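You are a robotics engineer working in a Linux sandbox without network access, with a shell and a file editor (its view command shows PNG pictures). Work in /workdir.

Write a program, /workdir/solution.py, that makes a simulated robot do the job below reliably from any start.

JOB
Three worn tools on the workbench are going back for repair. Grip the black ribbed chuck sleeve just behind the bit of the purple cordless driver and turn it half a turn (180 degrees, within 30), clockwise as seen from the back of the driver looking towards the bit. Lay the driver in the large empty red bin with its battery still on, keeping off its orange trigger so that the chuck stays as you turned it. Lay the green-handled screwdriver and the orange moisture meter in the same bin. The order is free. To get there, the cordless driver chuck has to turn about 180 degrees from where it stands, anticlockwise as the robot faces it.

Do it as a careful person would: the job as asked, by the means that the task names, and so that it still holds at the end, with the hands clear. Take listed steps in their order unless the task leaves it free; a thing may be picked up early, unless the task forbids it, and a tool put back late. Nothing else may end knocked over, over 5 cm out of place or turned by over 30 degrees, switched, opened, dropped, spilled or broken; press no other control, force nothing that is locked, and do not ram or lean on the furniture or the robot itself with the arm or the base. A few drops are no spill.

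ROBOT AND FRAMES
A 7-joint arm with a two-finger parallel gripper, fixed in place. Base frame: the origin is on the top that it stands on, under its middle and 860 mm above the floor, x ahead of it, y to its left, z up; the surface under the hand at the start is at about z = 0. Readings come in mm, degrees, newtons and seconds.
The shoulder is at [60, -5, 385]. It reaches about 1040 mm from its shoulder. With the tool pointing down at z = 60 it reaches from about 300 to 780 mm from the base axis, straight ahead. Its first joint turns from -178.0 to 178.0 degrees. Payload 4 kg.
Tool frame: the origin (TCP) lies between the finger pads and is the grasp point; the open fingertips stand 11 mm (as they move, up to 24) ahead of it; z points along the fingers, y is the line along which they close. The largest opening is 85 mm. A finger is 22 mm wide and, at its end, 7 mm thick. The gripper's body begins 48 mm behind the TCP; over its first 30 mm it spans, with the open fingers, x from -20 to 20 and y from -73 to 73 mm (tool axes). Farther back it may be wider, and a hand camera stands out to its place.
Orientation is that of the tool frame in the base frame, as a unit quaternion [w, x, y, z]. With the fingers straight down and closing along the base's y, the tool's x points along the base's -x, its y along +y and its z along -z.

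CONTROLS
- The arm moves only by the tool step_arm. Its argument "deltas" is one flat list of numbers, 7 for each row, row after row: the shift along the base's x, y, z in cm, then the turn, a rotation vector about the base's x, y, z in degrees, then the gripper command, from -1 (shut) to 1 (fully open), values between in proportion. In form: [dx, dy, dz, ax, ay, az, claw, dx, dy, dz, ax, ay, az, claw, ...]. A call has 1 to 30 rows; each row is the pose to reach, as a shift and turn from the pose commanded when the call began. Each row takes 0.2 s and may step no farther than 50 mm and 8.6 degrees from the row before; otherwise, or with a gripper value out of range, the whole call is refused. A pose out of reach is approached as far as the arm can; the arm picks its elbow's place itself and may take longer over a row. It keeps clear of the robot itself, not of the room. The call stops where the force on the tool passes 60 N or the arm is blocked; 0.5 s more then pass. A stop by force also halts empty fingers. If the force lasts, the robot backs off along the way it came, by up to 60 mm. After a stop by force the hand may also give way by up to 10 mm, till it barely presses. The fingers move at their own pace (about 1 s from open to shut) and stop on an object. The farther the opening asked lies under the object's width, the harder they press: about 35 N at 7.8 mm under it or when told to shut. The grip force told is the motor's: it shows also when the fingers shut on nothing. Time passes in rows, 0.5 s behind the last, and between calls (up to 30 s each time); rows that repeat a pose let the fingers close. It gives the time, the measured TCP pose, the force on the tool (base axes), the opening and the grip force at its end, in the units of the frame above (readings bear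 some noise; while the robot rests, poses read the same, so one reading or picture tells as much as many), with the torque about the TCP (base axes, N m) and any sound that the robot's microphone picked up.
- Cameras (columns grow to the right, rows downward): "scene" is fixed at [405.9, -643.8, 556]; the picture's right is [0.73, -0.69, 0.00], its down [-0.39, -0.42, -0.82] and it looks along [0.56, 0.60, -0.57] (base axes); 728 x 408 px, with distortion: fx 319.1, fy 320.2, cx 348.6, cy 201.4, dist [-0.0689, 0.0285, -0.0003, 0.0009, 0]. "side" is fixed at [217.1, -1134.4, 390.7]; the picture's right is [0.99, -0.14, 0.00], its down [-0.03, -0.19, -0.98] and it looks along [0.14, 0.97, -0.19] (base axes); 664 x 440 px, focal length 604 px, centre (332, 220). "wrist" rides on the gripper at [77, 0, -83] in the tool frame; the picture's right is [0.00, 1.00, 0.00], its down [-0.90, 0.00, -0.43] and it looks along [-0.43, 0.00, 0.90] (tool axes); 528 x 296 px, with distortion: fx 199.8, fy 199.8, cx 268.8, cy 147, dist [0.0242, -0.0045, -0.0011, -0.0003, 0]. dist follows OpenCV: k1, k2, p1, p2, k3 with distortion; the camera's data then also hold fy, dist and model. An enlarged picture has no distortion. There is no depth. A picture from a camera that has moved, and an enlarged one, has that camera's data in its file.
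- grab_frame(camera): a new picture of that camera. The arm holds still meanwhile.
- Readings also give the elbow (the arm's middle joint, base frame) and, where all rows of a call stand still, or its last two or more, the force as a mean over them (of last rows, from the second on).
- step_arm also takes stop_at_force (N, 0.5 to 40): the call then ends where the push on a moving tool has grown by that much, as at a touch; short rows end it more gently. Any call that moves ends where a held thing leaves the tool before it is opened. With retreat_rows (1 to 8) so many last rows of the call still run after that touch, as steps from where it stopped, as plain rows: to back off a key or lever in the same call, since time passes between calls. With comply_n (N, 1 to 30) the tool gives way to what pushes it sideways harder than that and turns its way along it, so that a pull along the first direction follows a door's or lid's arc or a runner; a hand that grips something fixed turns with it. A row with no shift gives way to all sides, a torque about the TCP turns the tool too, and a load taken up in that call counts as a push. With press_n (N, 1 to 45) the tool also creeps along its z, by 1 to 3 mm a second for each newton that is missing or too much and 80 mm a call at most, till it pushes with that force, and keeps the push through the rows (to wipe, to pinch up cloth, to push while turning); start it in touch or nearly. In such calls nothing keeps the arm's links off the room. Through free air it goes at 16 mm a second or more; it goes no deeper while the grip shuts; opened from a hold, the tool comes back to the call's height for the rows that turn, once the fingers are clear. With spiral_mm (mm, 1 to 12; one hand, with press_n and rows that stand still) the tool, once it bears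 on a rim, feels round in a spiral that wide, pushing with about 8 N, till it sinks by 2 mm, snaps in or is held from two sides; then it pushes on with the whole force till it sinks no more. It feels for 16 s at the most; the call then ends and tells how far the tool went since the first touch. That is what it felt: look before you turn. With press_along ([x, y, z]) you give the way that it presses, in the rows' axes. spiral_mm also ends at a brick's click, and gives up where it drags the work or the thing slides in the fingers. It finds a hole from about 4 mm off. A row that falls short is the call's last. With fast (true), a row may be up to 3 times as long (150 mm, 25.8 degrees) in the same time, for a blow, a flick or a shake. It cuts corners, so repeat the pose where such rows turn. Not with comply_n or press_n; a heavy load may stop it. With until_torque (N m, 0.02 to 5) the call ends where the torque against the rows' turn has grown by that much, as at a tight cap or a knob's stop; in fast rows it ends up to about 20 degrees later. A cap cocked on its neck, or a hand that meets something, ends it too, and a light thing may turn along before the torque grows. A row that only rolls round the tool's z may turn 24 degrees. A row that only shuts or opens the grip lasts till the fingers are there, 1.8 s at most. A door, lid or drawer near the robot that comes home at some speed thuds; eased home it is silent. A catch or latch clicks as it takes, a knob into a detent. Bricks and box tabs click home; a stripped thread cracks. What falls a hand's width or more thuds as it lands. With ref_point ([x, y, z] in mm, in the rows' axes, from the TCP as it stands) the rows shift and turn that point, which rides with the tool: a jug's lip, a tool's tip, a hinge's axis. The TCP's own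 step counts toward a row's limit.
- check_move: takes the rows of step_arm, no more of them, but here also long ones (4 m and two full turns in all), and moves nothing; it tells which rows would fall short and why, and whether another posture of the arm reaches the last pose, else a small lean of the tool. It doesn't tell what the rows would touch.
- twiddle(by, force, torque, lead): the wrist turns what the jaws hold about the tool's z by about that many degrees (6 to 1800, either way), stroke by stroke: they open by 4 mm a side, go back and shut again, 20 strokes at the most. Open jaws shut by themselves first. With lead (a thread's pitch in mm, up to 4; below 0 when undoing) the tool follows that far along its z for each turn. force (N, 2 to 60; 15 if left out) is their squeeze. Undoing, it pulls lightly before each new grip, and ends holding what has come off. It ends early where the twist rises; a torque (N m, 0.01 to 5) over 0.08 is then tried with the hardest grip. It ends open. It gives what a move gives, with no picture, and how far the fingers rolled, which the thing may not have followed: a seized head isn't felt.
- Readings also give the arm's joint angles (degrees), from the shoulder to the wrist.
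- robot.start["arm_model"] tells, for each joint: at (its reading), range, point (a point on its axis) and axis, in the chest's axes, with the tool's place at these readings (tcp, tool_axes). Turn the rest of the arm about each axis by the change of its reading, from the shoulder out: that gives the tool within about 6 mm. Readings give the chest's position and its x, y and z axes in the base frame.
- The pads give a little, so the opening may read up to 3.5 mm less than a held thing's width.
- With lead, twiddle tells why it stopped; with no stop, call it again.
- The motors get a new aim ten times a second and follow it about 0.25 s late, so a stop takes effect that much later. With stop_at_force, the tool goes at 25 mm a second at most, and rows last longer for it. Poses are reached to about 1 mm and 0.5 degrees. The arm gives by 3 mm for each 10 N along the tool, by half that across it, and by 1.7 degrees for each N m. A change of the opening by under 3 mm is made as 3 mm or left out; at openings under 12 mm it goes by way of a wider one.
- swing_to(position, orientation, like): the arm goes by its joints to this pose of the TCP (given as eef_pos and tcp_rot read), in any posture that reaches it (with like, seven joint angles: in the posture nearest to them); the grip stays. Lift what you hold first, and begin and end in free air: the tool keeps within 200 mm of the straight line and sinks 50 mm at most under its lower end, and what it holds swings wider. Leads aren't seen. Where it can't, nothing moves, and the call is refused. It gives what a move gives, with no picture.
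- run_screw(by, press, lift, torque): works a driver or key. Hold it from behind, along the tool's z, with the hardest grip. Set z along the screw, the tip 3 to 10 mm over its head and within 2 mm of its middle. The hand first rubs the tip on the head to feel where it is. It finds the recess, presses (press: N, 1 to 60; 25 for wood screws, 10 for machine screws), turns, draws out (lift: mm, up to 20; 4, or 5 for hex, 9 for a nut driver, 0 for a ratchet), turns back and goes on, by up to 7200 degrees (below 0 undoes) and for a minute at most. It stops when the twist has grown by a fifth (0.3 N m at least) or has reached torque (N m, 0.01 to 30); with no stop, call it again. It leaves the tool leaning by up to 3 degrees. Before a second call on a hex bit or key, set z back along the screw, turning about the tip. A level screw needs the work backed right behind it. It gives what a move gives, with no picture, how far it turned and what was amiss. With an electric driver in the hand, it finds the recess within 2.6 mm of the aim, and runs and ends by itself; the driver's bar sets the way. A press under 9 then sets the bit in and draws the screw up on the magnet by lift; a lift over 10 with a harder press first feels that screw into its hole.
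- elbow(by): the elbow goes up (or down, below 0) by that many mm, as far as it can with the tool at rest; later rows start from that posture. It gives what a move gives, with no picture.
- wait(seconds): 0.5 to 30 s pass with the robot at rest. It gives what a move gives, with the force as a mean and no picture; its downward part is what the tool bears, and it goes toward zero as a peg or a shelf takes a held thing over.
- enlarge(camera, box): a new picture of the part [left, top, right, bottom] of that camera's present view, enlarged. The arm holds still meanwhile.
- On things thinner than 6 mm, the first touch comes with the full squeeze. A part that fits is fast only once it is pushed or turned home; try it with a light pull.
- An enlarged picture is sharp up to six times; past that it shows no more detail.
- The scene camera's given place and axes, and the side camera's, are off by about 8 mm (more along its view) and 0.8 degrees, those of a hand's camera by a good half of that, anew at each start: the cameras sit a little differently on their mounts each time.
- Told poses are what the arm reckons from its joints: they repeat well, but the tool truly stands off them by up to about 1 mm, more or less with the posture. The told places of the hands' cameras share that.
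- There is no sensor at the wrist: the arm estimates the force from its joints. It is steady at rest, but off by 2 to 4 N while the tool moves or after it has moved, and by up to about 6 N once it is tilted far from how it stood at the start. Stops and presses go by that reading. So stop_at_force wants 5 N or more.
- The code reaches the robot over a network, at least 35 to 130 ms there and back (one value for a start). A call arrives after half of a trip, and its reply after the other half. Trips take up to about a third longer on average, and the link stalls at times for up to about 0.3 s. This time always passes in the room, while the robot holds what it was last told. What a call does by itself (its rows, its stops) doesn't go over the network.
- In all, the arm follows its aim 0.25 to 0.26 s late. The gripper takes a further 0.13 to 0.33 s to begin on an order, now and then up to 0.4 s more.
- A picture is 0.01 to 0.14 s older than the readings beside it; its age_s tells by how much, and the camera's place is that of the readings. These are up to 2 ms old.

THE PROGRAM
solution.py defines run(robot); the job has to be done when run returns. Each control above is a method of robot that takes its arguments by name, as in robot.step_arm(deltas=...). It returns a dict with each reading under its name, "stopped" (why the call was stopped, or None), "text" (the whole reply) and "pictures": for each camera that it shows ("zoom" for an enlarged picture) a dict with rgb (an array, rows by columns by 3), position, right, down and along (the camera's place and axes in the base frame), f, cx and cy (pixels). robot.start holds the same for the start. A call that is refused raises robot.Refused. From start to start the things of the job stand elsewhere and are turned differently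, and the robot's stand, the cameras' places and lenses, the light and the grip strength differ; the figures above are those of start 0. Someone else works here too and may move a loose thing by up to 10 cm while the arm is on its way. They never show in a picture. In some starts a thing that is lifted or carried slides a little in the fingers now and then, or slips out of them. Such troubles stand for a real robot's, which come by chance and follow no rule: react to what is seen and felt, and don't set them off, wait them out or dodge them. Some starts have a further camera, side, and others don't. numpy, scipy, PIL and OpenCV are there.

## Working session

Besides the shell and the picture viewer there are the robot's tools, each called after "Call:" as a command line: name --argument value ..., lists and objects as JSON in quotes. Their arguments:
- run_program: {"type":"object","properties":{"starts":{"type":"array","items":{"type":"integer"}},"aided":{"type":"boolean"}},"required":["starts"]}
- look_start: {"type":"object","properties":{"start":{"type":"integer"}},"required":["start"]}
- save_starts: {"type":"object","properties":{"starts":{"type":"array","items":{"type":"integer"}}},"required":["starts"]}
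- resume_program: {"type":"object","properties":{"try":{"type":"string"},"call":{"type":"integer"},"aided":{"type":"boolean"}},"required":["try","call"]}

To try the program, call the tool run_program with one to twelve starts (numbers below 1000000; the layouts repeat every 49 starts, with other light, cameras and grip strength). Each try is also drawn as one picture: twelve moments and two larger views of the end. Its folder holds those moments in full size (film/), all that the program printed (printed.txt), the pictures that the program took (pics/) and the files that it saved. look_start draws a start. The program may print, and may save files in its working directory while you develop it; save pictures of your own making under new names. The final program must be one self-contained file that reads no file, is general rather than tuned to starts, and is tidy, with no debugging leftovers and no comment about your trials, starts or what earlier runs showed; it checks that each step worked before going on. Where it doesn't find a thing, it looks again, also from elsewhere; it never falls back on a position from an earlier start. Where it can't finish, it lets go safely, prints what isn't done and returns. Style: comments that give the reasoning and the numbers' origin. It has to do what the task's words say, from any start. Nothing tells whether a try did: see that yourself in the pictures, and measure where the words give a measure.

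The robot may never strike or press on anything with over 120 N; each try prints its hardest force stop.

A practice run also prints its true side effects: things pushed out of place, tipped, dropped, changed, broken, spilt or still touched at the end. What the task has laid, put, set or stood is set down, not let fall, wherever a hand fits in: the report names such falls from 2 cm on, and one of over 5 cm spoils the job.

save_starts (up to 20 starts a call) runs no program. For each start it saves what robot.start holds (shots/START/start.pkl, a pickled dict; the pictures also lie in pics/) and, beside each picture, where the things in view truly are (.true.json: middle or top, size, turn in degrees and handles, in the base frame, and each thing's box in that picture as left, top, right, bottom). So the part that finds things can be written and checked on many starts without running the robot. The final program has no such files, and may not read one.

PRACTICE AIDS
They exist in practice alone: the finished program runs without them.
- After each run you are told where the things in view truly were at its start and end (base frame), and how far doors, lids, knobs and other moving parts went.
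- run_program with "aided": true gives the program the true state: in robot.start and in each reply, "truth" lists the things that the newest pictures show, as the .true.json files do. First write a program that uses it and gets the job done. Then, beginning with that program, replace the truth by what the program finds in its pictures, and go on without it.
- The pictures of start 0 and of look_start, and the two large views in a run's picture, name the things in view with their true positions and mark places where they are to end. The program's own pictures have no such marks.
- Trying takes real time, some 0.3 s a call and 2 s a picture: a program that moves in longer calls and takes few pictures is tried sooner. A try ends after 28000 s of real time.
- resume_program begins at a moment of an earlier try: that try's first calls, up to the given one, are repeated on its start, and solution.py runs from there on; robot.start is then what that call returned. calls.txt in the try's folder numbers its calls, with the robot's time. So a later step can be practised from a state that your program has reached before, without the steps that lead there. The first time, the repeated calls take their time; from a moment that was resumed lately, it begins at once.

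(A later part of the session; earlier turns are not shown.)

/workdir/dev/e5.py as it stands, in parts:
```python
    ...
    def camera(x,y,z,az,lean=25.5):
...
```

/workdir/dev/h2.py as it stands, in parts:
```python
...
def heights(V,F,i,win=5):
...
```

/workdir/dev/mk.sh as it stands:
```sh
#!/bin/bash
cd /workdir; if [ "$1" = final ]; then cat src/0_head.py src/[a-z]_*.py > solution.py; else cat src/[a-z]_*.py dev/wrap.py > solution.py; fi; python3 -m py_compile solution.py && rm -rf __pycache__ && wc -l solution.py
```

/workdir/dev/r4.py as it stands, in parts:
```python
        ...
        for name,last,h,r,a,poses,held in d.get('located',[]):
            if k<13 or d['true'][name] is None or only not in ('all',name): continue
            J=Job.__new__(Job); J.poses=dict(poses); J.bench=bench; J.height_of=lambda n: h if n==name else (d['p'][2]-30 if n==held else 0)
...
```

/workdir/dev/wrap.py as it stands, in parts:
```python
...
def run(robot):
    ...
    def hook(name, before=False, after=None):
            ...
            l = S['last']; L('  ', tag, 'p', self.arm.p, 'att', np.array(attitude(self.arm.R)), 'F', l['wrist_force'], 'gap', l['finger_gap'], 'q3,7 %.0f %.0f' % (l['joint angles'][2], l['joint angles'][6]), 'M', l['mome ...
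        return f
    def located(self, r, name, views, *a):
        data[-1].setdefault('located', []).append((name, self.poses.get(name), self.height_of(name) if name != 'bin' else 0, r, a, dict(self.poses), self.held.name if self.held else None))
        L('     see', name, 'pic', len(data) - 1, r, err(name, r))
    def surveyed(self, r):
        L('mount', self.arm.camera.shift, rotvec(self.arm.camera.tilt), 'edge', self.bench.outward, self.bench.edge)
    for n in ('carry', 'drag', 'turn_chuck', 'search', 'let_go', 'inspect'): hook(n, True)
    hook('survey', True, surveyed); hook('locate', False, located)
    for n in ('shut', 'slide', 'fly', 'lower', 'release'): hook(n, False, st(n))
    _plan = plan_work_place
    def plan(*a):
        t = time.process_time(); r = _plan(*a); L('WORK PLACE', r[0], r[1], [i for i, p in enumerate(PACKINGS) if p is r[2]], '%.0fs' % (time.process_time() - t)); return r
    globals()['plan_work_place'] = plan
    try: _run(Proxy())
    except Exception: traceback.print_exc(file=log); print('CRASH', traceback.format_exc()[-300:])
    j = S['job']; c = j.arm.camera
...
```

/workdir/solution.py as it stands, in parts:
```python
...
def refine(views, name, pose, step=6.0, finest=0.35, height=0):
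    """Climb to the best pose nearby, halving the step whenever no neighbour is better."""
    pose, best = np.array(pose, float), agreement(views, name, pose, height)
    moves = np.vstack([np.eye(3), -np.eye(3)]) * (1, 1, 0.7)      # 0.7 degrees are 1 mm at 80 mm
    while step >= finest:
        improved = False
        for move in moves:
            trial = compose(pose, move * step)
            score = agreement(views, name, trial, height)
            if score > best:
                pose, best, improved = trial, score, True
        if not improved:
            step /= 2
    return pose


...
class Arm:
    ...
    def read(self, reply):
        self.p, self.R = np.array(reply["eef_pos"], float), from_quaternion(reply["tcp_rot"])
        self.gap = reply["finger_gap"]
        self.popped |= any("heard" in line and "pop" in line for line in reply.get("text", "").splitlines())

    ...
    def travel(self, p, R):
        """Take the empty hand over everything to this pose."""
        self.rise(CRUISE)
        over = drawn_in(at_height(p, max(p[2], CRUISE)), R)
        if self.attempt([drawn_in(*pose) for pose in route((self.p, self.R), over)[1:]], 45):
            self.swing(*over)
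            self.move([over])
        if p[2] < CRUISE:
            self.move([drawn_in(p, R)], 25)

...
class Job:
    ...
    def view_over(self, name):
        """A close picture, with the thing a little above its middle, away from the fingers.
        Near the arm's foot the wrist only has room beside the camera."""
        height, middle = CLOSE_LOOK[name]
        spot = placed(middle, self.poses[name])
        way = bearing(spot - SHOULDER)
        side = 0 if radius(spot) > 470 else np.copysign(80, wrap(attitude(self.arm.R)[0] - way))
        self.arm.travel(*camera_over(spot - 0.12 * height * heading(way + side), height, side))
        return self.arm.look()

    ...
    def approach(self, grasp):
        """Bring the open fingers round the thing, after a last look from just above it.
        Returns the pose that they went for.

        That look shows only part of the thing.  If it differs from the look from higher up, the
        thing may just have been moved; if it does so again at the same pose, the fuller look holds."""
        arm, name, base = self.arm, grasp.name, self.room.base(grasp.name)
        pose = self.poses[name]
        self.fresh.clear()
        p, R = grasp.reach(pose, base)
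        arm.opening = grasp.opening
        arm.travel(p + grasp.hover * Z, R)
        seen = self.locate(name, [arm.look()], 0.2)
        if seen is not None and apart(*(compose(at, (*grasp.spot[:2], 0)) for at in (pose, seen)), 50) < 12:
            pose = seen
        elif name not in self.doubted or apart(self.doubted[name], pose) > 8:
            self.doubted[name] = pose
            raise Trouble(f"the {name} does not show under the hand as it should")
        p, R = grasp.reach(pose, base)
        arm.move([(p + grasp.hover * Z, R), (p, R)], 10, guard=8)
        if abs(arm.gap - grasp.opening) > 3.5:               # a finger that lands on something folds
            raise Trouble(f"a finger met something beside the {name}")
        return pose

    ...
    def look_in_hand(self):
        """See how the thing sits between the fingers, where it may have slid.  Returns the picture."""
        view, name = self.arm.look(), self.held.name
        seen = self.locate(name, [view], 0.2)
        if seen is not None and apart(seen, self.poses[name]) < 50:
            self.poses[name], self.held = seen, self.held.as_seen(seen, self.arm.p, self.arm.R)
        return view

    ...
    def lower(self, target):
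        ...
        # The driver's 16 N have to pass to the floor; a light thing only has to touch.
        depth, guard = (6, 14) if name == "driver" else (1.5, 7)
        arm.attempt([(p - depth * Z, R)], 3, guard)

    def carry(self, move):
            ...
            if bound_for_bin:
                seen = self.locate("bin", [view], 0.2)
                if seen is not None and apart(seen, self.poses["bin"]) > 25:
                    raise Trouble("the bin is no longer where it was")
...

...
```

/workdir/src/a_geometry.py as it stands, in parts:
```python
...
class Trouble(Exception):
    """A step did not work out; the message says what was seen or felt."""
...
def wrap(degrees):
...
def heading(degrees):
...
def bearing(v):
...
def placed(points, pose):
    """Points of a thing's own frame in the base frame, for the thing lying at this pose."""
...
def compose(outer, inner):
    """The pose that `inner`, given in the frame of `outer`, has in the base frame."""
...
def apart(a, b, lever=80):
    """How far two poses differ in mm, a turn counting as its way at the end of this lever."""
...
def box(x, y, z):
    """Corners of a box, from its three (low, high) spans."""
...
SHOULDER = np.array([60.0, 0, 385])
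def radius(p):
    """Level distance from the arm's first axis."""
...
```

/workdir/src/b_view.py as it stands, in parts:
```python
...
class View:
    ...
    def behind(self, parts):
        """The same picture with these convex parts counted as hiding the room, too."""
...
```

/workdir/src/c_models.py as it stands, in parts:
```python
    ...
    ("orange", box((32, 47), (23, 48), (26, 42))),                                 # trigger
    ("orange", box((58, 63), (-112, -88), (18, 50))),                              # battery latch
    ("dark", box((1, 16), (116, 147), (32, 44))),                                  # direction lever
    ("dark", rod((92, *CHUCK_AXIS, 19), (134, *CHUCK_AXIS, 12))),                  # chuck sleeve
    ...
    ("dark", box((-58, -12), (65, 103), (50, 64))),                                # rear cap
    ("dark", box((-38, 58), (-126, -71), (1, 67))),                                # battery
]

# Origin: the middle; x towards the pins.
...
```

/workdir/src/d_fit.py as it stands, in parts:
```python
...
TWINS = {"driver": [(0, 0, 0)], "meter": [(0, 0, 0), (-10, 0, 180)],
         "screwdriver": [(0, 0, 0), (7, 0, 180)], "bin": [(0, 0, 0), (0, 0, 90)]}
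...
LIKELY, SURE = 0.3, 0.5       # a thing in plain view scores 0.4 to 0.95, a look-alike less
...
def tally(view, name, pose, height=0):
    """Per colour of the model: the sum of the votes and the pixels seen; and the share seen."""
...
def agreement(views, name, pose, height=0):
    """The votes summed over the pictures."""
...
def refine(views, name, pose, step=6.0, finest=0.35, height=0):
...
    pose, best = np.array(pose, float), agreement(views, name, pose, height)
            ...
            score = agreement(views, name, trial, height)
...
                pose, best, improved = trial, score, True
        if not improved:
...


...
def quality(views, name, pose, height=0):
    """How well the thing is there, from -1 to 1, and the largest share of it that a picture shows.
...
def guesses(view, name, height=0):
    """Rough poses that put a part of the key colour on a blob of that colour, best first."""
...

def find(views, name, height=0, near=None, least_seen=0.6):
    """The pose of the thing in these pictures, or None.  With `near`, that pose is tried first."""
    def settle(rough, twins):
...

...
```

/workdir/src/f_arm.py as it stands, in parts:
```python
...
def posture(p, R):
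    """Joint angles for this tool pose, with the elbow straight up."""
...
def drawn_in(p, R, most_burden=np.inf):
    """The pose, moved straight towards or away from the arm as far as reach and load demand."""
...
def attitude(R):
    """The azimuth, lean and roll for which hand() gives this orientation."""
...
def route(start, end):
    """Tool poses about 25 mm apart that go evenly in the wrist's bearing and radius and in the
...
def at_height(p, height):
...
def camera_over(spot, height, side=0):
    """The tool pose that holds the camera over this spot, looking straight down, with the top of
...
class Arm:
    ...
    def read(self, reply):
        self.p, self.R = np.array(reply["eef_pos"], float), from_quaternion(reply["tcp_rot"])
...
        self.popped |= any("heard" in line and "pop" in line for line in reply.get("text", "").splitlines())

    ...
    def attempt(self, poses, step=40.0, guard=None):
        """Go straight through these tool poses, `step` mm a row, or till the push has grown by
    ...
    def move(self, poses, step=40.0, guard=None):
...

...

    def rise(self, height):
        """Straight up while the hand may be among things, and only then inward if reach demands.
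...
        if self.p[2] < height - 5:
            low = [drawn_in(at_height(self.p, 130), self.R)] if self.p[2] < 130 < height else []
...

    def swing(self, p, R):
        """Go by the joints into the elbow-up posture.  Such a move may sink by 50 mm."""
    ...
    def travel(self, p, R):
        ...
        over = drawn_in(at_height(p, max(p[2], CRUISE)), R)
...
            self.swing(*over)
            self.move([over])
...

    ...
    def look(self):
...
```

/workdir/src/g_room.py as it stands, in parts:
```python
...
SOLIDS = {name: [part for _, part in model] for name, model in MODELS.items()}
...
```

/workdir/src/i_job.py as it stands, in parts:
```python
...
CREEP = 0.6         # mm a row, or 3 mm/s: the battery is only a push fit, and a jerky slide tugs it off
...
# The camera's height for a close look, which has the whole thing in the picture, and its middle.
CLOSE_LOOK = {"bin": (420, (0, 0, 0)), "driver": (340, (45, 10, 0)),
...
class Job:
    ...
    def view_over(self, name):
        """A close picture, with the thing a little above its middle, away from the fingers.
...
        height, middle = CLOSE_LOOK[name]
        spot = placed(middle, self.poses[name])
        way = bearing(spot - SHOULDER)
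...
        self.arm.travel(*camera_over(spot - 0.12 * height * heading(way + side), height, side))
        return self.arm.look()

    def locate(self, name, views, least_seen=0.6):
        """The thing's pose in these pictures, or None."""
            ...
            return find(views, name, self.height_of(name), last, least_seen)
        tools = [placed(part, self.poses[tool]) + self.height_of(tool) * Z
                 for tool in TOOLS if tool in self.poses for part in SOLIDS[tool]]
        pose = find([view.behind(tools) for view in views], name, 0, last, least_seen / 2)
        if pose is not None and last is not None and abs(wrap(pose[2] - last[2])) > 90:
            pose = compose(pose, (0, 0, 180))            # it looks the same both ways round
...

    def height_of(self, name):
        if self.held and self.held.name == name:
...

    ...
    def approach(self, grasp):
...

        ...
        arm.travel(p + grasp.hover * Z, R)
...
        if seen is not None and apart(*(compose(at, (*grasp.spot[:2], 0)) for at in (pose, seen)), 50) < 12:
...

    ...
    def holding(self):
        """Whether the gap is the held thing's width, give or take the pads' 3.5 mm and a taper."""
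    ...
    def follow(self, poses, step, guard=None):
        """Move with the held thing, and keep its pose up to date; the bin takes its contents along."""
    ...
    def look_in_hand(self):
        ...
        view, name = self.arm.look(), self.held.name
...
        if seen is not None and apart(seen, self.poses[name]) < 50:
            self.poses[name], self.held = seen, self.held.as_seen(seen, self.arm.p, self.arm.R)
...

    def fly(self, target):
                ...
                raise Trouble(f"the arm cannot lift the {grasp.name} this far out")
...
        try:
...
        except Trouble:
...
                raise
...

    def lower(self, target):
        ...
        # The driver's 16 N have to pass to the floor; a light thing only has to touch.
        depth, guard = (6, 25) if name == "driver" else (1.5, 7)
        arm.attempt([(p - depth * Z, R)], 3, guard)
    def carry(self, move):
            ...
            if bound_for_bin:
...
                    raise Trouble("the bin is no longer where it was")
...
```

```bash
cd /workdir && python3 - <<'E'
def sub(p, *pairs):
    s=open(p).read()
    for a,b in pairs:
        assert s.count(a)==1,(p,a,s.count(a))
        s=s.replace(a,b)
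    open(p,'w').write(s)
sub('src/f_arm.py',
('''        self.gap = reply["finger_gap"]
''','''        self.gap, self.joints = reply["finger_gap"], np.array(reply["joint angles"], float)
'''),
('''    def rise(self, height):
        """Straight up while the hand may be among things, and only then inward if reach demands."""
        if self.p[2] < height - 5:
            low = [drawn_in(at_height(self.p, 130), self.R)] if self.p[2] < 130 < height else []
            self.move(low + [drawn_in(at_height(self.p, height), self.R)], 30)
''','''    def twisted(self):
        """Whether the wrist has flipped over, as it may where it is straight, or the elbow has swung
        far out.  Either soon brings a joint to its stop."""
        return max(abs(self.joints - posture(self.p, self.R))[[2, 6]] / (70, 100)) > 1

    def rise(self, height):
        """Straight up while the hand may be among things, and only then inward if reach demands.
        Should a joint meet its stop, it will do to have got well above them."""
        if self.p[2] < height - 5:
            low = [drawn_in(at_height(self.p, 130), self.R)] if self.p[2] < 130 < height else []
            why = self.attempt(low + [drawn_in(at_height(self.p, height), self.R)], 30)
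            if why and self.p[2] < 170:
                raise Trouble(f"the hand cannot rise: {why}")
'''),
('''        if self.attempt([drawn_in(*pose) for pose in route((self.p, self.R), over)[1:]], 45):
''','''        way = [drawn_in(*pose) for pose in route((self.p, self.R), over)[1:]]
        if self.twisted() or self.attempt(way, 45) or self.twisted():
'''))
sub('src/d_fit.py',
('''    """Climb to the best pose nearby, halving the step whenever no neighbour is better."""''',
'''    """Climb to the best pose nearby, halving the step whenever no neighbour is better.  A step has
    to gain a little, lest the pose drift in a direction that the picture leaves open."""'''),
('''            if score > best:
                pose, best, improved''','''            if score > best + 2e-4 * step * abs(best):
                pose, best, improved'''))
sub('src/i_job.py',
('''        Near the arm's foot the wrist only has room beside the camera."""''',
'''        Nearer in, the wrist goes beside the camera: behind it, it would be straight, or cramped."""'''),
('''        way = bearing(spot - SHOULDER)
        side = 0 if radius(spot) > 470 else np.copysign(80, wrap(attitude(self.arm.R)[0] - way))
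''','''        way = bearing(spot - SHOULDER)
        bend = posture(*camera_over(spot - 0.12 * height * heading(way), height))[5]
        side = 0 if bend > 18 else np.copysign(80, wrap(attitude(self.arm.R)[0] - way))
'''),
('''        seen = self.locate(name, [arm.look()], 0.2)''','''        seen = self.locate(name, [arm.look()], GLIMPSE)'''),
('''        seen = self.locate(name, [view], 0.2)
        if seen is not None and apart(seen, self.poses[name]) < 50''','''        seen = self.locate(name, [view], GLIMPSE)
        if seen is not None and apart(seen, self.poses[name]) < 50'''),
('''                seen = self.locate("bin", [view], 0.2)
                if seen is not None and apart(seen, self.poses["bin"]) > 25:''','''                seen = self.locate("bin", [view], GLIMPSE)
                if seen is None or apart(seen, self.poses["bin"]) > 25:'''),
('''# The camera's height for''','''GLIMPSE = 0.03      # the least share of a thing that a picture from within a hand's length has to show
# The camera's height for'''),
('''(6, 14) if name == "driver"''','''(6, 25) if name == "driver"'''),
('''        self.follow([(at_height(self.arm.p, heights[0]), self.arm.R)]
                    + [drawn_in(at_height(p, z), R, limit) for (p, R), z in zip(path, heights)], 18)
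''','''        path = [drawn_in(at_height(p, z), R, limit) for (p, R), z in zip(path, heights)]
        try:
            self.follow([(at_height(self.arm.p, heights[0]), self.arm.R)] + path, 18)
        except Trouble:
            if not (self.holding() and self.arm.twisted()):
                raise
            self.arm.swing(*path[-1])
            self.follow(path[-1:], 18)
'''))
E
python3 - <<'E'
import sys,os; os.chdir('/workdir'); sys.path.insert(0,'dev')
from common import *
for h in (300,340,420):
    print(h,[(r,int(posture(*camera_over(SHOULDER+(r-0.12*h)*X,h))[5])) for r in range(250,800,50)])
    print(' side',[(r,posture(*camera_over(SHOULDER+r*X-0.12*h*heading(80),h,80))[4:].round().astype(int).tolist()) for r in range(250,700,100)])
E
sed -i 's/p=J.locate(name,\[d\[.v.\]\],\*a)/p=J.locate(name,[d["v"]],*([GLIMPSE] if a and a[0]<0.3 else a))/' dev/r4.py
sed -i "s/if k<13 or/if k<13 or not a or/" dev/r4.py; python3 dev/r4.py all runs/023_start0 runs/023_start4 runs/023_start11 | cut -c1-150
```

```text
300 [(250, -8), (300, -8), (350, -8), (400, -8), (450, -8), (500, -4), (550, 1), (600, 6), (650, 12), (700, 18), (750, 24)]
 side [(250, [-39, 38, 152]), (350, [-38, 42, 139]), (450, [-34, 49, 127]), (550, [-31, 57, 116]), (650, [-27, 69, 106])]
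340 [(250, 1), (300, 1), (350, 1), (400, 1), (450, 1), (500, 4), (550, 8), (600, 13), (650, 17), (700, 23), (750, 29)]
 side [(250, [-32, 46, 144]), (350, [-33, 49, 133]), (450, [-32, 54, 123]), (550, [-29, 61, 113]), (650, [-27, 73, 104])]
420 [(250, 21), (300, 21), (350, 21), (400, 21), (450, 21), (500, 22), (550, 24), (600, 26), (650, 30), (700, 34), (750, 39)]
 side [(250, [-26, 62, 132]), (350, [-28, 62, 123]), (450, [-28, 65, 115]), (550, [-27, 71, 108]), (650, [-26, 82, 99])]
023_start0 16 bin (0.2,)  [ 0.47 -3.01  0.43] -> [ 0.47 -3.01  0.43] q [0.72 0.35] 0.0s
023_start0 19 screwdriver (0.2,)  [-1.48  0.57 -1.14] -> [-1.48  0.57 -1.14] q [0.84 0.9 ] 0.0s
023_start0 20 screwdriver (0.2,) held [-0.73  0.56 -1.14] -> [-0.73  0.56 -1.14] q [0.86 0.85] 0.0s
023_start0 21 screwdriver (0.2,) held [-4.18 -2.13 -0.21] -> [-4.18 -2.13 -0.21] q [0.81 0.85] 0.0s
023_start0 21 bin (0.2,) held [1.95 0.5  0.16] -> [1.95 0.5  0.16] q [0.82 0.43] 0.0s
023_start0 24 meter (0.2,)  [0.29 3.01 0.55] -> [0.29 3.01 0.55] q [0.69 1.  ] 0.0s
023_start0 25 meter (0.2,) held [ 1.18  3.06 -0.19] -> [1.18 3.43 0.07] q [0.62 0.94] 0.0s
023_start0 26 meter (0.2,) held [1.36 0.57 0.94] -> [1.36 0.57 0.94] q [0.62 0.94] 0.0s
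023_start0 26 bin (0.2,) held [1.93 0.87 0.69] -> [1.93 0.87 0.69] q [0.34 0.18] 0.0s
023_start0 29 driver (0.2,)  [-3.04 -3.12  0.04] -> [-93.6  -46.88 -79.2 ] q [0.65 0.18] 0.4s
023_start0 31 driver (0.2,)  [ 0.79 -1.52  0.05] -> [ 0.79 -1.52  0.05] q [0.78 0.66] 0.1s
023_start0 33 driver (0.2,)  [ 0.51 -1.54  0.36] -> [ 0.51 -1.54  0.36] q [0.83 0.58] 0.1s
023_start0 34 driver (0.2,) held [-1.36 -1.55  0.1 ] -> [-1.36 -1.55  0.1 ] q [0.86 0.31] 0.1s
023_start0 35 driver (0.2,) held [-2.49  1.03 -0.08] -> [-1.74  1.4   0.18] q [0.85 0.32] 0.1s
023_start0 35 bin (0.2,) held None -> [-1.04 -4.41 -0.36] q [-0.43  0.4 ] 0.0s
023_start0 37 bin (0.2,)  None -> [ 0.46 -1.76  0.16] q [-0.25  0.18] 0.0s
023_start0 39 bin (0.2,)  None -> [ 0.46 -1.76  0.16] q [-0.25  0.18] 0.0s
023_start4 18 screwdriver (0.2,)  [-2.05 -0.45 -0.48] -> [-2.05 -0.45 -0.48] q [0.75 0.9 ] 0.0s
023_start4 19 screwdriver (0.2,) held [-1.3  -0.46 -0.48] -> [-1.3  -0.46 -0.48] q [0.83 0.81] 0.0s
023_start4 20 screwdriver (0.2,) held [-1.39 -0.25 -0.77] -> [-1.01 -0.63 -0.25] q [0.84 0.8 ] 0.0s
023_start4 24 meter (0.2,)  [-2.74 -3.24 -0.24] -> [-2.74 -3.24 -0.24] q [0.67 0.81] 0.2s
023_start4 28 meter (0.2,)  [-2.29 -0.81 -0.66] -> [-2.29 -0.81 -0.66] q [0.72 0.98] 0.0s
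023_start4 29 meter (0.2,) held [-2.3  -1.56 -0.14] -> [-2.3  -1.56 -0.14] q [0.65 0.68] 0.0s
023_start4 30 meter (0.2,) held [-2.28 -1.29  0.17] -> [-2.28 -1.29  0.17] q [0.73 0.68] 0.0s
023_start4 33 bin (0.2,)  [ 9.42  0.21 -0.58] -> [ 1.18  0.95 -0.31] q [1.   0.28] 0.0s
023_start4 36 screwdriver (0.2,)  [-0.88  0.31 -0.79] -> [-0.88  0.31 -0.53] q [0.77 0.9 ] 0.0s
023_start4 37 screwdriver (0.2,) held [-0.72  0.53 -0.53] -> [-0.72  0.53 -0.53] q [0.81 0.85] 0.0s
023_start4 38 screwdriver (0.2,) held [-2.1  -1.13 -0.24] -> [-2.1  -1.13 -0.24] q [0.83 0.85] 0.0s
023_start4 38 bin (0.2,) held [ 6.7   2.52 -0.52] -> [ 5.94  1.78 -0.26] q [0.83 0.43] 0.0s
023_start4 41 meter (0.2,)  [-2.52  0.06 -0.41] -> [-2.52  0.06 -0.41] q [0.73 0.98] 0.0s
023_start4 42 meter (0.2,) held [-2.52 -0.32  0.12] -> [-2.52 -0.32  0.12] q [0.74 0.68] 0.0s
023_start4 43 meter (0.2,) held [-2.17 -0.6   0.24] -> [-2.17 -0.6   0.24] q [0.5  0.67] 0.0s
023_start4 43 bin (0.2,) held [-2.69  0.47  1.05] -> [-1.55  0.1   0.53] q [0.59 0.21] 0.0s
023_start4 46 driver (0.2,)  [-3.6  -1.05 -0.56] -> [-3.6  -1.05 -0.56] q [0.51 0.5 ] 0.1s
023_start4 48 driver (0.2,)  [-0.    0.02 -0.22] -> [-0.    0.02 -0.22] q [0.78 0.66] 0.1s
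023_start4 50 driver (0.2,)  [-1.42 -0.26 -0.7 ] -> [-1.42 -0.26 -0.7 ] q [0.67 0.49] 0.1s
023_start4 51 driver (0.2,) held None -> [-2.17  0.13 -0.43] q [0.73 0.19] 0.1s
023_start4 52 driver (0.2,) held None -> [-1.08  1.2  -0.57] q [0.83 0.19] 0.1s
023_start4 52 bin (0.2,) held None -> [0.69 1.63 0.53] q [-0.1   0.18] 0.0s
023_start4 54 bin (0.2,)  [6.31 1.3  0.53] -> [6.31 1.3  0.53] q [0.03 0.33] 0.0s
23_start11 18 screwdriver (0.2,)  [-2.99  0.32 -1.3 ] -> [-2.99  0.32 -1.3 ] q [0.78 0.94] 0.1s
23_start11 22 bin (0.2,)  [-1.27  0.51 -0.58] -> [-1.33  0.53 -0.58] q [1.   0.29] 0.0s
23_start11 25 screwdriver (0.2,)  [-3.65 -0.65 -0.25] -> [-3.65 -0.65 -0.25] q [0.81 0.91] 0.0s
23_start11 26 screwdriver (0.2,) held [-3.28 -0.27 -0.51] -> [-3.28 -0.27 -0.51] q [0.85 0.8 ] 0.0s
23_start11 27 screwdriver (0.2,) held [-3.64  0.54 -0.92] -> [-3.28  0.16 -0.92] q [0.8  0.82] 0.0s
23_start11 27 bin (0.2,) held [-0.54  2.28  0.44] -> [-0.54  2.28  0.44] q [0.81 0.3 ] 0.0s
23_start11 30 meter (0.2,)  [-2.49 -0.64  0.  ] -> [-2.49 -0.64  0.  ] q [0.69 0.98] 0.0s
23_start11 31 meter (0.2,) held [-2.49 -1.76  0.53] -> [-2.49 -1.76  0.53] q [0.64 0.68] 0.0s
23_start11 32 meter (0.2,) held [-2.49 -1.45 -0.13] -> [-2.49 -1.45 -0.13] q [0.68 0.68] 0.0s
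23_start11 32 bin (0.2,) held [-0.53 -0.34  0.17] -> [-0.53  0.03  0.17] q [0.59 0.21] 0.0s
23_start11 35 driver (0.2,)  [-3.52  0.33 -0.23] -> [-3.52  0.33 -0.23] q [0.52 0.52] 0.1s
23_start11 37 driver (0.2,)  [ 0.79 -0.74 -0.06] -> [ 0.79 -0.74 -0.06] q [0.77 0.68] 0.1s
23_start11 39 driver (0.2,)  [ 0.01 -1.   -0.54] -> [ 0.01 -1.   -0.54] q [0.67 0.74] 0.1s
23_start11 40 driver (0.2,) held [-0.75 -1.75 -0.01] -> [-0.75 -1.75 -0.01] q [0.78 0.25] 0.1s
23_start11 41 driver (0.2,) held [-2.02  0.28 -0.06] -> [-2.02  0.28 -0.06] q [0.83 0.26] 0.1s
23_start11 41 bin (0.2,) held None -> [0.58 2.66 0.96] q [-0.26  0.28] 0.0s
23_start11 43 bin (0.2,)  None -> [0.59 0.41 0.17] q [-0.07  0.19] 0.0s
23_start11 45 bin (0.2,)  None -> [1.05 0.42 0.17] q [-0.06  0.19] 0.0s
```

```bash
cd /workdir && python3 dev/r6.py 023_start0:29 023_start4:46 023_start0:31 023_start0:33 | cut -c1-260
```

```text
023_start0:29 driver quality at truth [0.38 0.53] seen 0.53 {'orange': (np.float64(-0.37), 80), 'purple': (np.float64(0.6), 4932), 'dark': (np.float64(0.29), 11202), 'steel': (np.float64(0.48), 628)}
023_start4:46 driver quality at truth [0.45 0.52] seen 0.52 {'orange': (np.float64(0.1), 33), 'purple': (np.float64(0.75), 4615), 'dark': (np.float64(0.32), 10901), 'steel': (np.float64(0.63), 609)}
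023_start0:31 driver quality at truth [0.76 0.66] seen 0.66 {'orange': (np.float64(0.55), 1417), 'purple': (np.float64(0.79), 16130), 'dark': (np.float64(0.74), 8430), 'steel': (np.float64(0.74), 235)}
023_start0:33 driver quality at truth [0.82 0.54] seen 0.54 {'orange': (np.float64(0.32), 972), 'purple': (np.float64(0.77), 15179), 'dark': (np.float64(0.88), 19172), 'steel': (np.float64(0.26), 59)}
```

View /workdir/dev/m1.png

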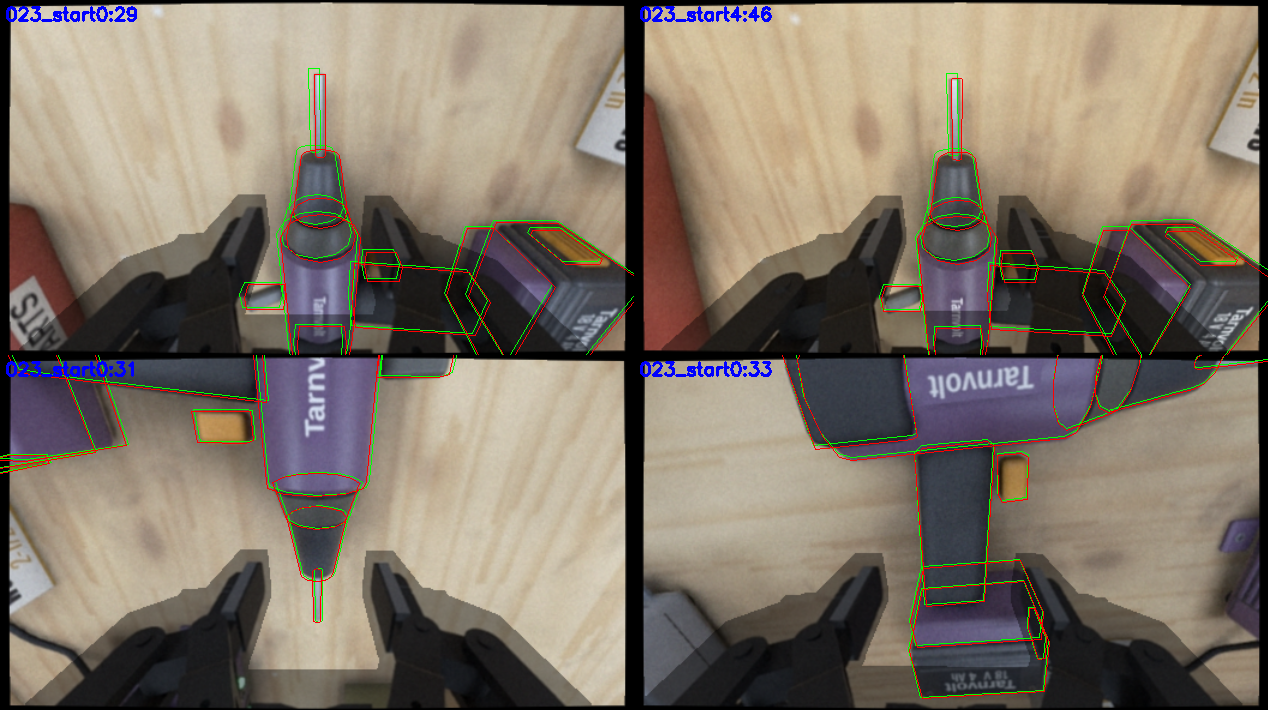

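```bash
cd /workdir && cat > dev/ed.py <<'E'
def sub(p, *pairs):
    p='/workdir/'+p; s=open(p).read()
    for a,b in pairs:
        assert s.count(a)==1,(p,a,s.count(a))
        s=s.replace(a,b)
    open(p,'w').write(s)
E
python3 - <<'E'
import sys; sys.path.insert(0,'/workdir/dev')
from ed import sub
sub('src/c_models.py',
('''    ("orange", box((58, 63), (-112, -88), (18, 50))),                              # battery latch
''',''),
('''(1, 67))),                                # battery
''','''(1, 67))),                                # battery
    ("other", box((52, 63), (-112, -88), (18, 50))),                               # its latch
'''))
s=open('/workdir/src/d_fit.py').read()
i=s.index('def find(')
s=s[:i]+'''def settle(views, name, rough, height, least_seen, twins=((0, 0, 0),)):
    """The quality of the best pose that this rough one, or a twin of it, leads to; and that pose."""
    showing = [view for view in views if tally(view, name, rough, height)[2] > least_seen / 2]
    if not showing:
        return -1.0, rough
    poses = [refine(showing, name, compose(rough, twin), 3.0, height=height) for twin in twins]
    pose = max(poses, key=lambda trial: agreement(showing, name, trial, height))
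    score, seen = quality(showing, name, pose, height)
    return (score if seen > least_seen else -1.0), pose


def find(views, name, height=0, near=None, least_seen=0.6):
    """The pose of the thing in these pictures, or None.  With `near`, that pose is tried first."""
    if near is not None:
        score, pose = settle(views, name, near, height, least_seen)
        if score > SURE:
            return pose
    rough = []
    for view in views:
        for pose in guesses(view, name, height):
            pose = refine([view], name, pose, 12.0, 3.0, height)
            score, seen = quality([view], name, pose, height)
            rough.append((score * min(seen, 0.8), pose))
    rough.sort(key=lambda item: -item[0])
    score, pose = max((settle(views, name, pose, height, least_seen, TWINS[name]) for _, pose in rough[:3]),
                      key=lambda item: item[0], default=(-1, None))
    return pose if score > LIKELY else None
'''
open('/workdir/src/d_fit.py','w').write(s)
sub('src/i_job.py',
('''GLIMPSE = 0.03      # the least share of a thing that a picture from within a hand's length has to show
''',''),
('''        tools = [placed(part, self.poses[tool]) + self.height_of(tool) * Z
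                 for tool in TOOLS if tool in self.poses for part in SOLIDS[tool]]
        pose = find([view.behind(tools) for view in views], name, 0, last, least_seen / 2)
''','''        pose = find([self.behind_tools(view) for view in views], name, 0, last, least_seen / 2)
'''),
('''    def height_of(self, name):''','''    def glimpse(self, name, view):
        """The same for a picture from so near that it shows only a part of the thing, which is
        therefore only looked for about where it should be."""
        view = self.behind_tools(view) if name == "bin" else view
        score, pose = settle([view], name, self.poses[name], self.height_of(name), 0.015)
        return pose if score > LIKELY else None

    def behind_tools(self, view):
        return view.behind([placed(part, self.poses[tool]) + self.height_of(tool) * Z
                            for tool in TOOLS if tool in self.poses for part in SOLIDS[tool]])

    def height_of(self, name):'''),
('''self.locate(name, [arm.look()], GLIMPSE)''','''self.glimpse(name, arm.look())'''),
('''self.locate(name, [view], GLIMPSE)''','''self.glimpse(name, view)'''),
('''self.locate("bin", [view], GLIMPSE)''','''self.glimpse("bin", view)'''))
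sub('dev/wrap.py',("hook('locate', False, located)","hook('locate', False, located); hook('glimpse', False, lambda self, r, name, view: located(self, r, name, [view], 0.015))"))
sub('dev/r4.py',('''p=J.locate(name,[d["v"]],*([GLIMPSE] if a and a[0]<0.3 else a))''','''p=J.glimpse(name,d["v"]) if a and a[0]<0.3 else J.locate(name,[d["v"]],*a)'''),("if k<13 or not a or","if k<13 or"))
E
python3 dev/r4.py driver runs/023_start0 runs/023_start4 runs/023_start11 | cut -c1-150; dev/mk.sh
```

```text
023_start0 13 driver ()  [-1.27 -2.1   0.26] -> [-0.9 -2.1  0. ] q [0.7  0.82] 0.1s
023_start0 14 driver ()  [-0.15 -0.97  0.  ] -> [ 0.6  -0.97  0.  ] q [0.69 1.  ] 0.0s
023_start0 23 driver ()  [-0.9  -2.47  0.  ] -> [-0.52 -2.48  0.52] q [0.68 0.82] 0.1s
023_start0 28 driver ()  [-0.9  -0.97  0.  ] -> [-0.15 -0.97  0.26] q [0.68 1.  ] 0.0s
023_start0 29 driver (0.2,)  [-3.04 -3.12  0.04] -> [-2.02 -2.85  0.  ] q [0.56 0.53] 0.1s
023_start0 30 driver ()  [ 0.4  -1.16  0.57] -> [ 0.4  -1.16  0.57] q [0.66 0.99] 0.0s
023_start0 31 driver (0.2,)  [ 0.79 -1.52  0.05] -> [ 0.79 -1.53  0.05] q [0.79 0.66] 0.1s
023_start0 32 driver ()  [-1.37 -1.19  0.62] -> [ 0.89 -1.54  0.62] q [0.69 0.99] 0.1s
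023_start0 33 driver (0.2,)  [ 0.51 -1.54  0.36] -> [ 0.51 -1.54  0.36] q [0.83 0.58] 0.1s
023_start0 34 driver (0.2,) held [-1.36 -1.55  0.1 ] -> [-1.36 -1.55  0.1 ] q [0.86 0.31] 0.1s
023_start0 35 driver (0.2,) held [-2.49  1.03 -0.08] -> [-1.74  1.4   0.18] q [0.85 0.32] 0.1s
023_start0 36 driver ()  [-0.09  0.25 -0.01] -> [0.29 0.25 0.25] q [0.67 0.87] 0.0s
023_start0 38 driver ()  [-0.83 -0.12  0.25] -> [-0.83 -0.12  0.25] q [0.65 0.86] 0.1s
023_start0 40 driver ()  [-1.16  1.5  -0.04] -> [-0.41  1.51  0.49] q [0.67 0.85] 0.0s
023_start4 16 driver ()  [-0.98  0.45 -0.04] -> [0.14 0.45 0.75] q [0.7 1. ] 0.0s
023_start4 34 driver ()  [-0.97 -3.3   1.01] -> [-0.97 -3.3   1.01] q [0.6  0.81] 0.0s
023_start4 39 driver ()  [-1.35 -3.3   0.49] -> [-1.35 -3.3   0.49] q [0.61 0.81] 0.0s
023_start4 44 driver ()  [-0.98 -1.05 -0.04] -> [-0.98 -1.05 -0.04] q [0.61 0.81] 0.0s
023_start4 45 driver ()  [-0.61  0.83 -0.04] -> [-0.61  0.83  0.22] q [0.7 1. ] 0.0s
023_start4 46 driver (0.2,)  [-3.6  -1.05 -0.56] -> [-0.61 -1.42 -0.04] q [0.58 0.52] 0.0s
023_start4 47 driver ()  [-0.    0.02  0.31] -> [0.75 0.02 0.31] q [0.64 0.99] 0.0s
023_start4 48 driver (0.2,)  [-0.    0.02 -0.22] -> [-0.    0.02 -0.22] q [0.79 0.66] 0.0s
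023_start4 49 driver ()  [ 0.09  1.23 -0.43] -> [ 0.1   1.24 -0.17] q [0.68 0.99] 0.0s
023_start4 50 driver (0.2,)  [-1.42 -0.26 -0.7 ] -> [-1.42 -0.26 -0.7 ] q [0.67 0.49] 0.1s
023_start4 51 driver (0.2,) held None -> [-1.79  0.12 -1.22] q [0.74 0.19] 0.1s
023_start4 52 driver (0.2,) held None -> [-1.08  1.2  -0.57] q [0.82 0.19] 0.1s
023_start4 53 driver ()  [0.45 1.37 0.05] -> [0.07 1.38 0.57] q [0.66 0.92] 0.1s
023_start4 55 driver ()  [0.35 1.61 0.01] -> [1.48 1.61 0.27] q [0.66 0.81] 0.0s
23_start11 16 driver ()  [ 0.98  1.44 -0.23] -> [ 0.98  1.44 -0.23] q [0.66 1.  ] 0.0s
23_start11 34 driver ()  [-0.52  1.44 -0.23] -> [0.99 0.69 0.3 ] q [0.65 1.  ] 0.0s
23_start11 35 driver (0.2,)  [-3.52  0.33 -0.23] -> [-1.27 -0.05 -0.23] q [0.61 0.53] 0.1s
23_start11 36 driver ()  [ 0.42 -0.74  0.73] -> [1.16 0.01 0.46] q [0.65 0.99] 0.0s
23_start11 37 driver (0.2,)  [ 0.79 -0.74 -0.06] -> [ 0.79 -0.74  0.2 ] q [0.78 0.67] 0.1s
23_start11 38 driver ()  [ 0.39 -0.25  0.51] -> [ 2.27 -0.24  0.25] q [0.65 0.99] 0.1s
23_start11 39 driver (0.2,)  [ 0.01 -1.   -0.54] -> [ 0.01 -1.   -0.54] q [0.66 0.74] 0.1s
23_start11 40 driver (0.2,) held [-0.75 -1.75 -0.01] -> [-0.37 -1.74 -0.54] q [0.76 0.25] 0.1s
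23_start11 41 driver (0.2,) held [-2.02  0.28 -0.06] -> [-2.39  0.28 -0.06] q [0.82 0.26] 0.1s
23_start11 42 driver ()  [-1.31  1.65 -0.17] -> [-0.18  1.26  0.61] q [0.6  0.95] 0.0s
23_start11 44 driver ()  [ 0.19  1.65 -0.17] -> [-0.18  1.64  0.61] q [0.63 0.87] 0.0s
23_start11 46 driver ()  [-0.86  3.01 -0.75] -> [-0.11  2.61  0.04] q [0.64 0.87] 0.0s
1889 solution.py
```

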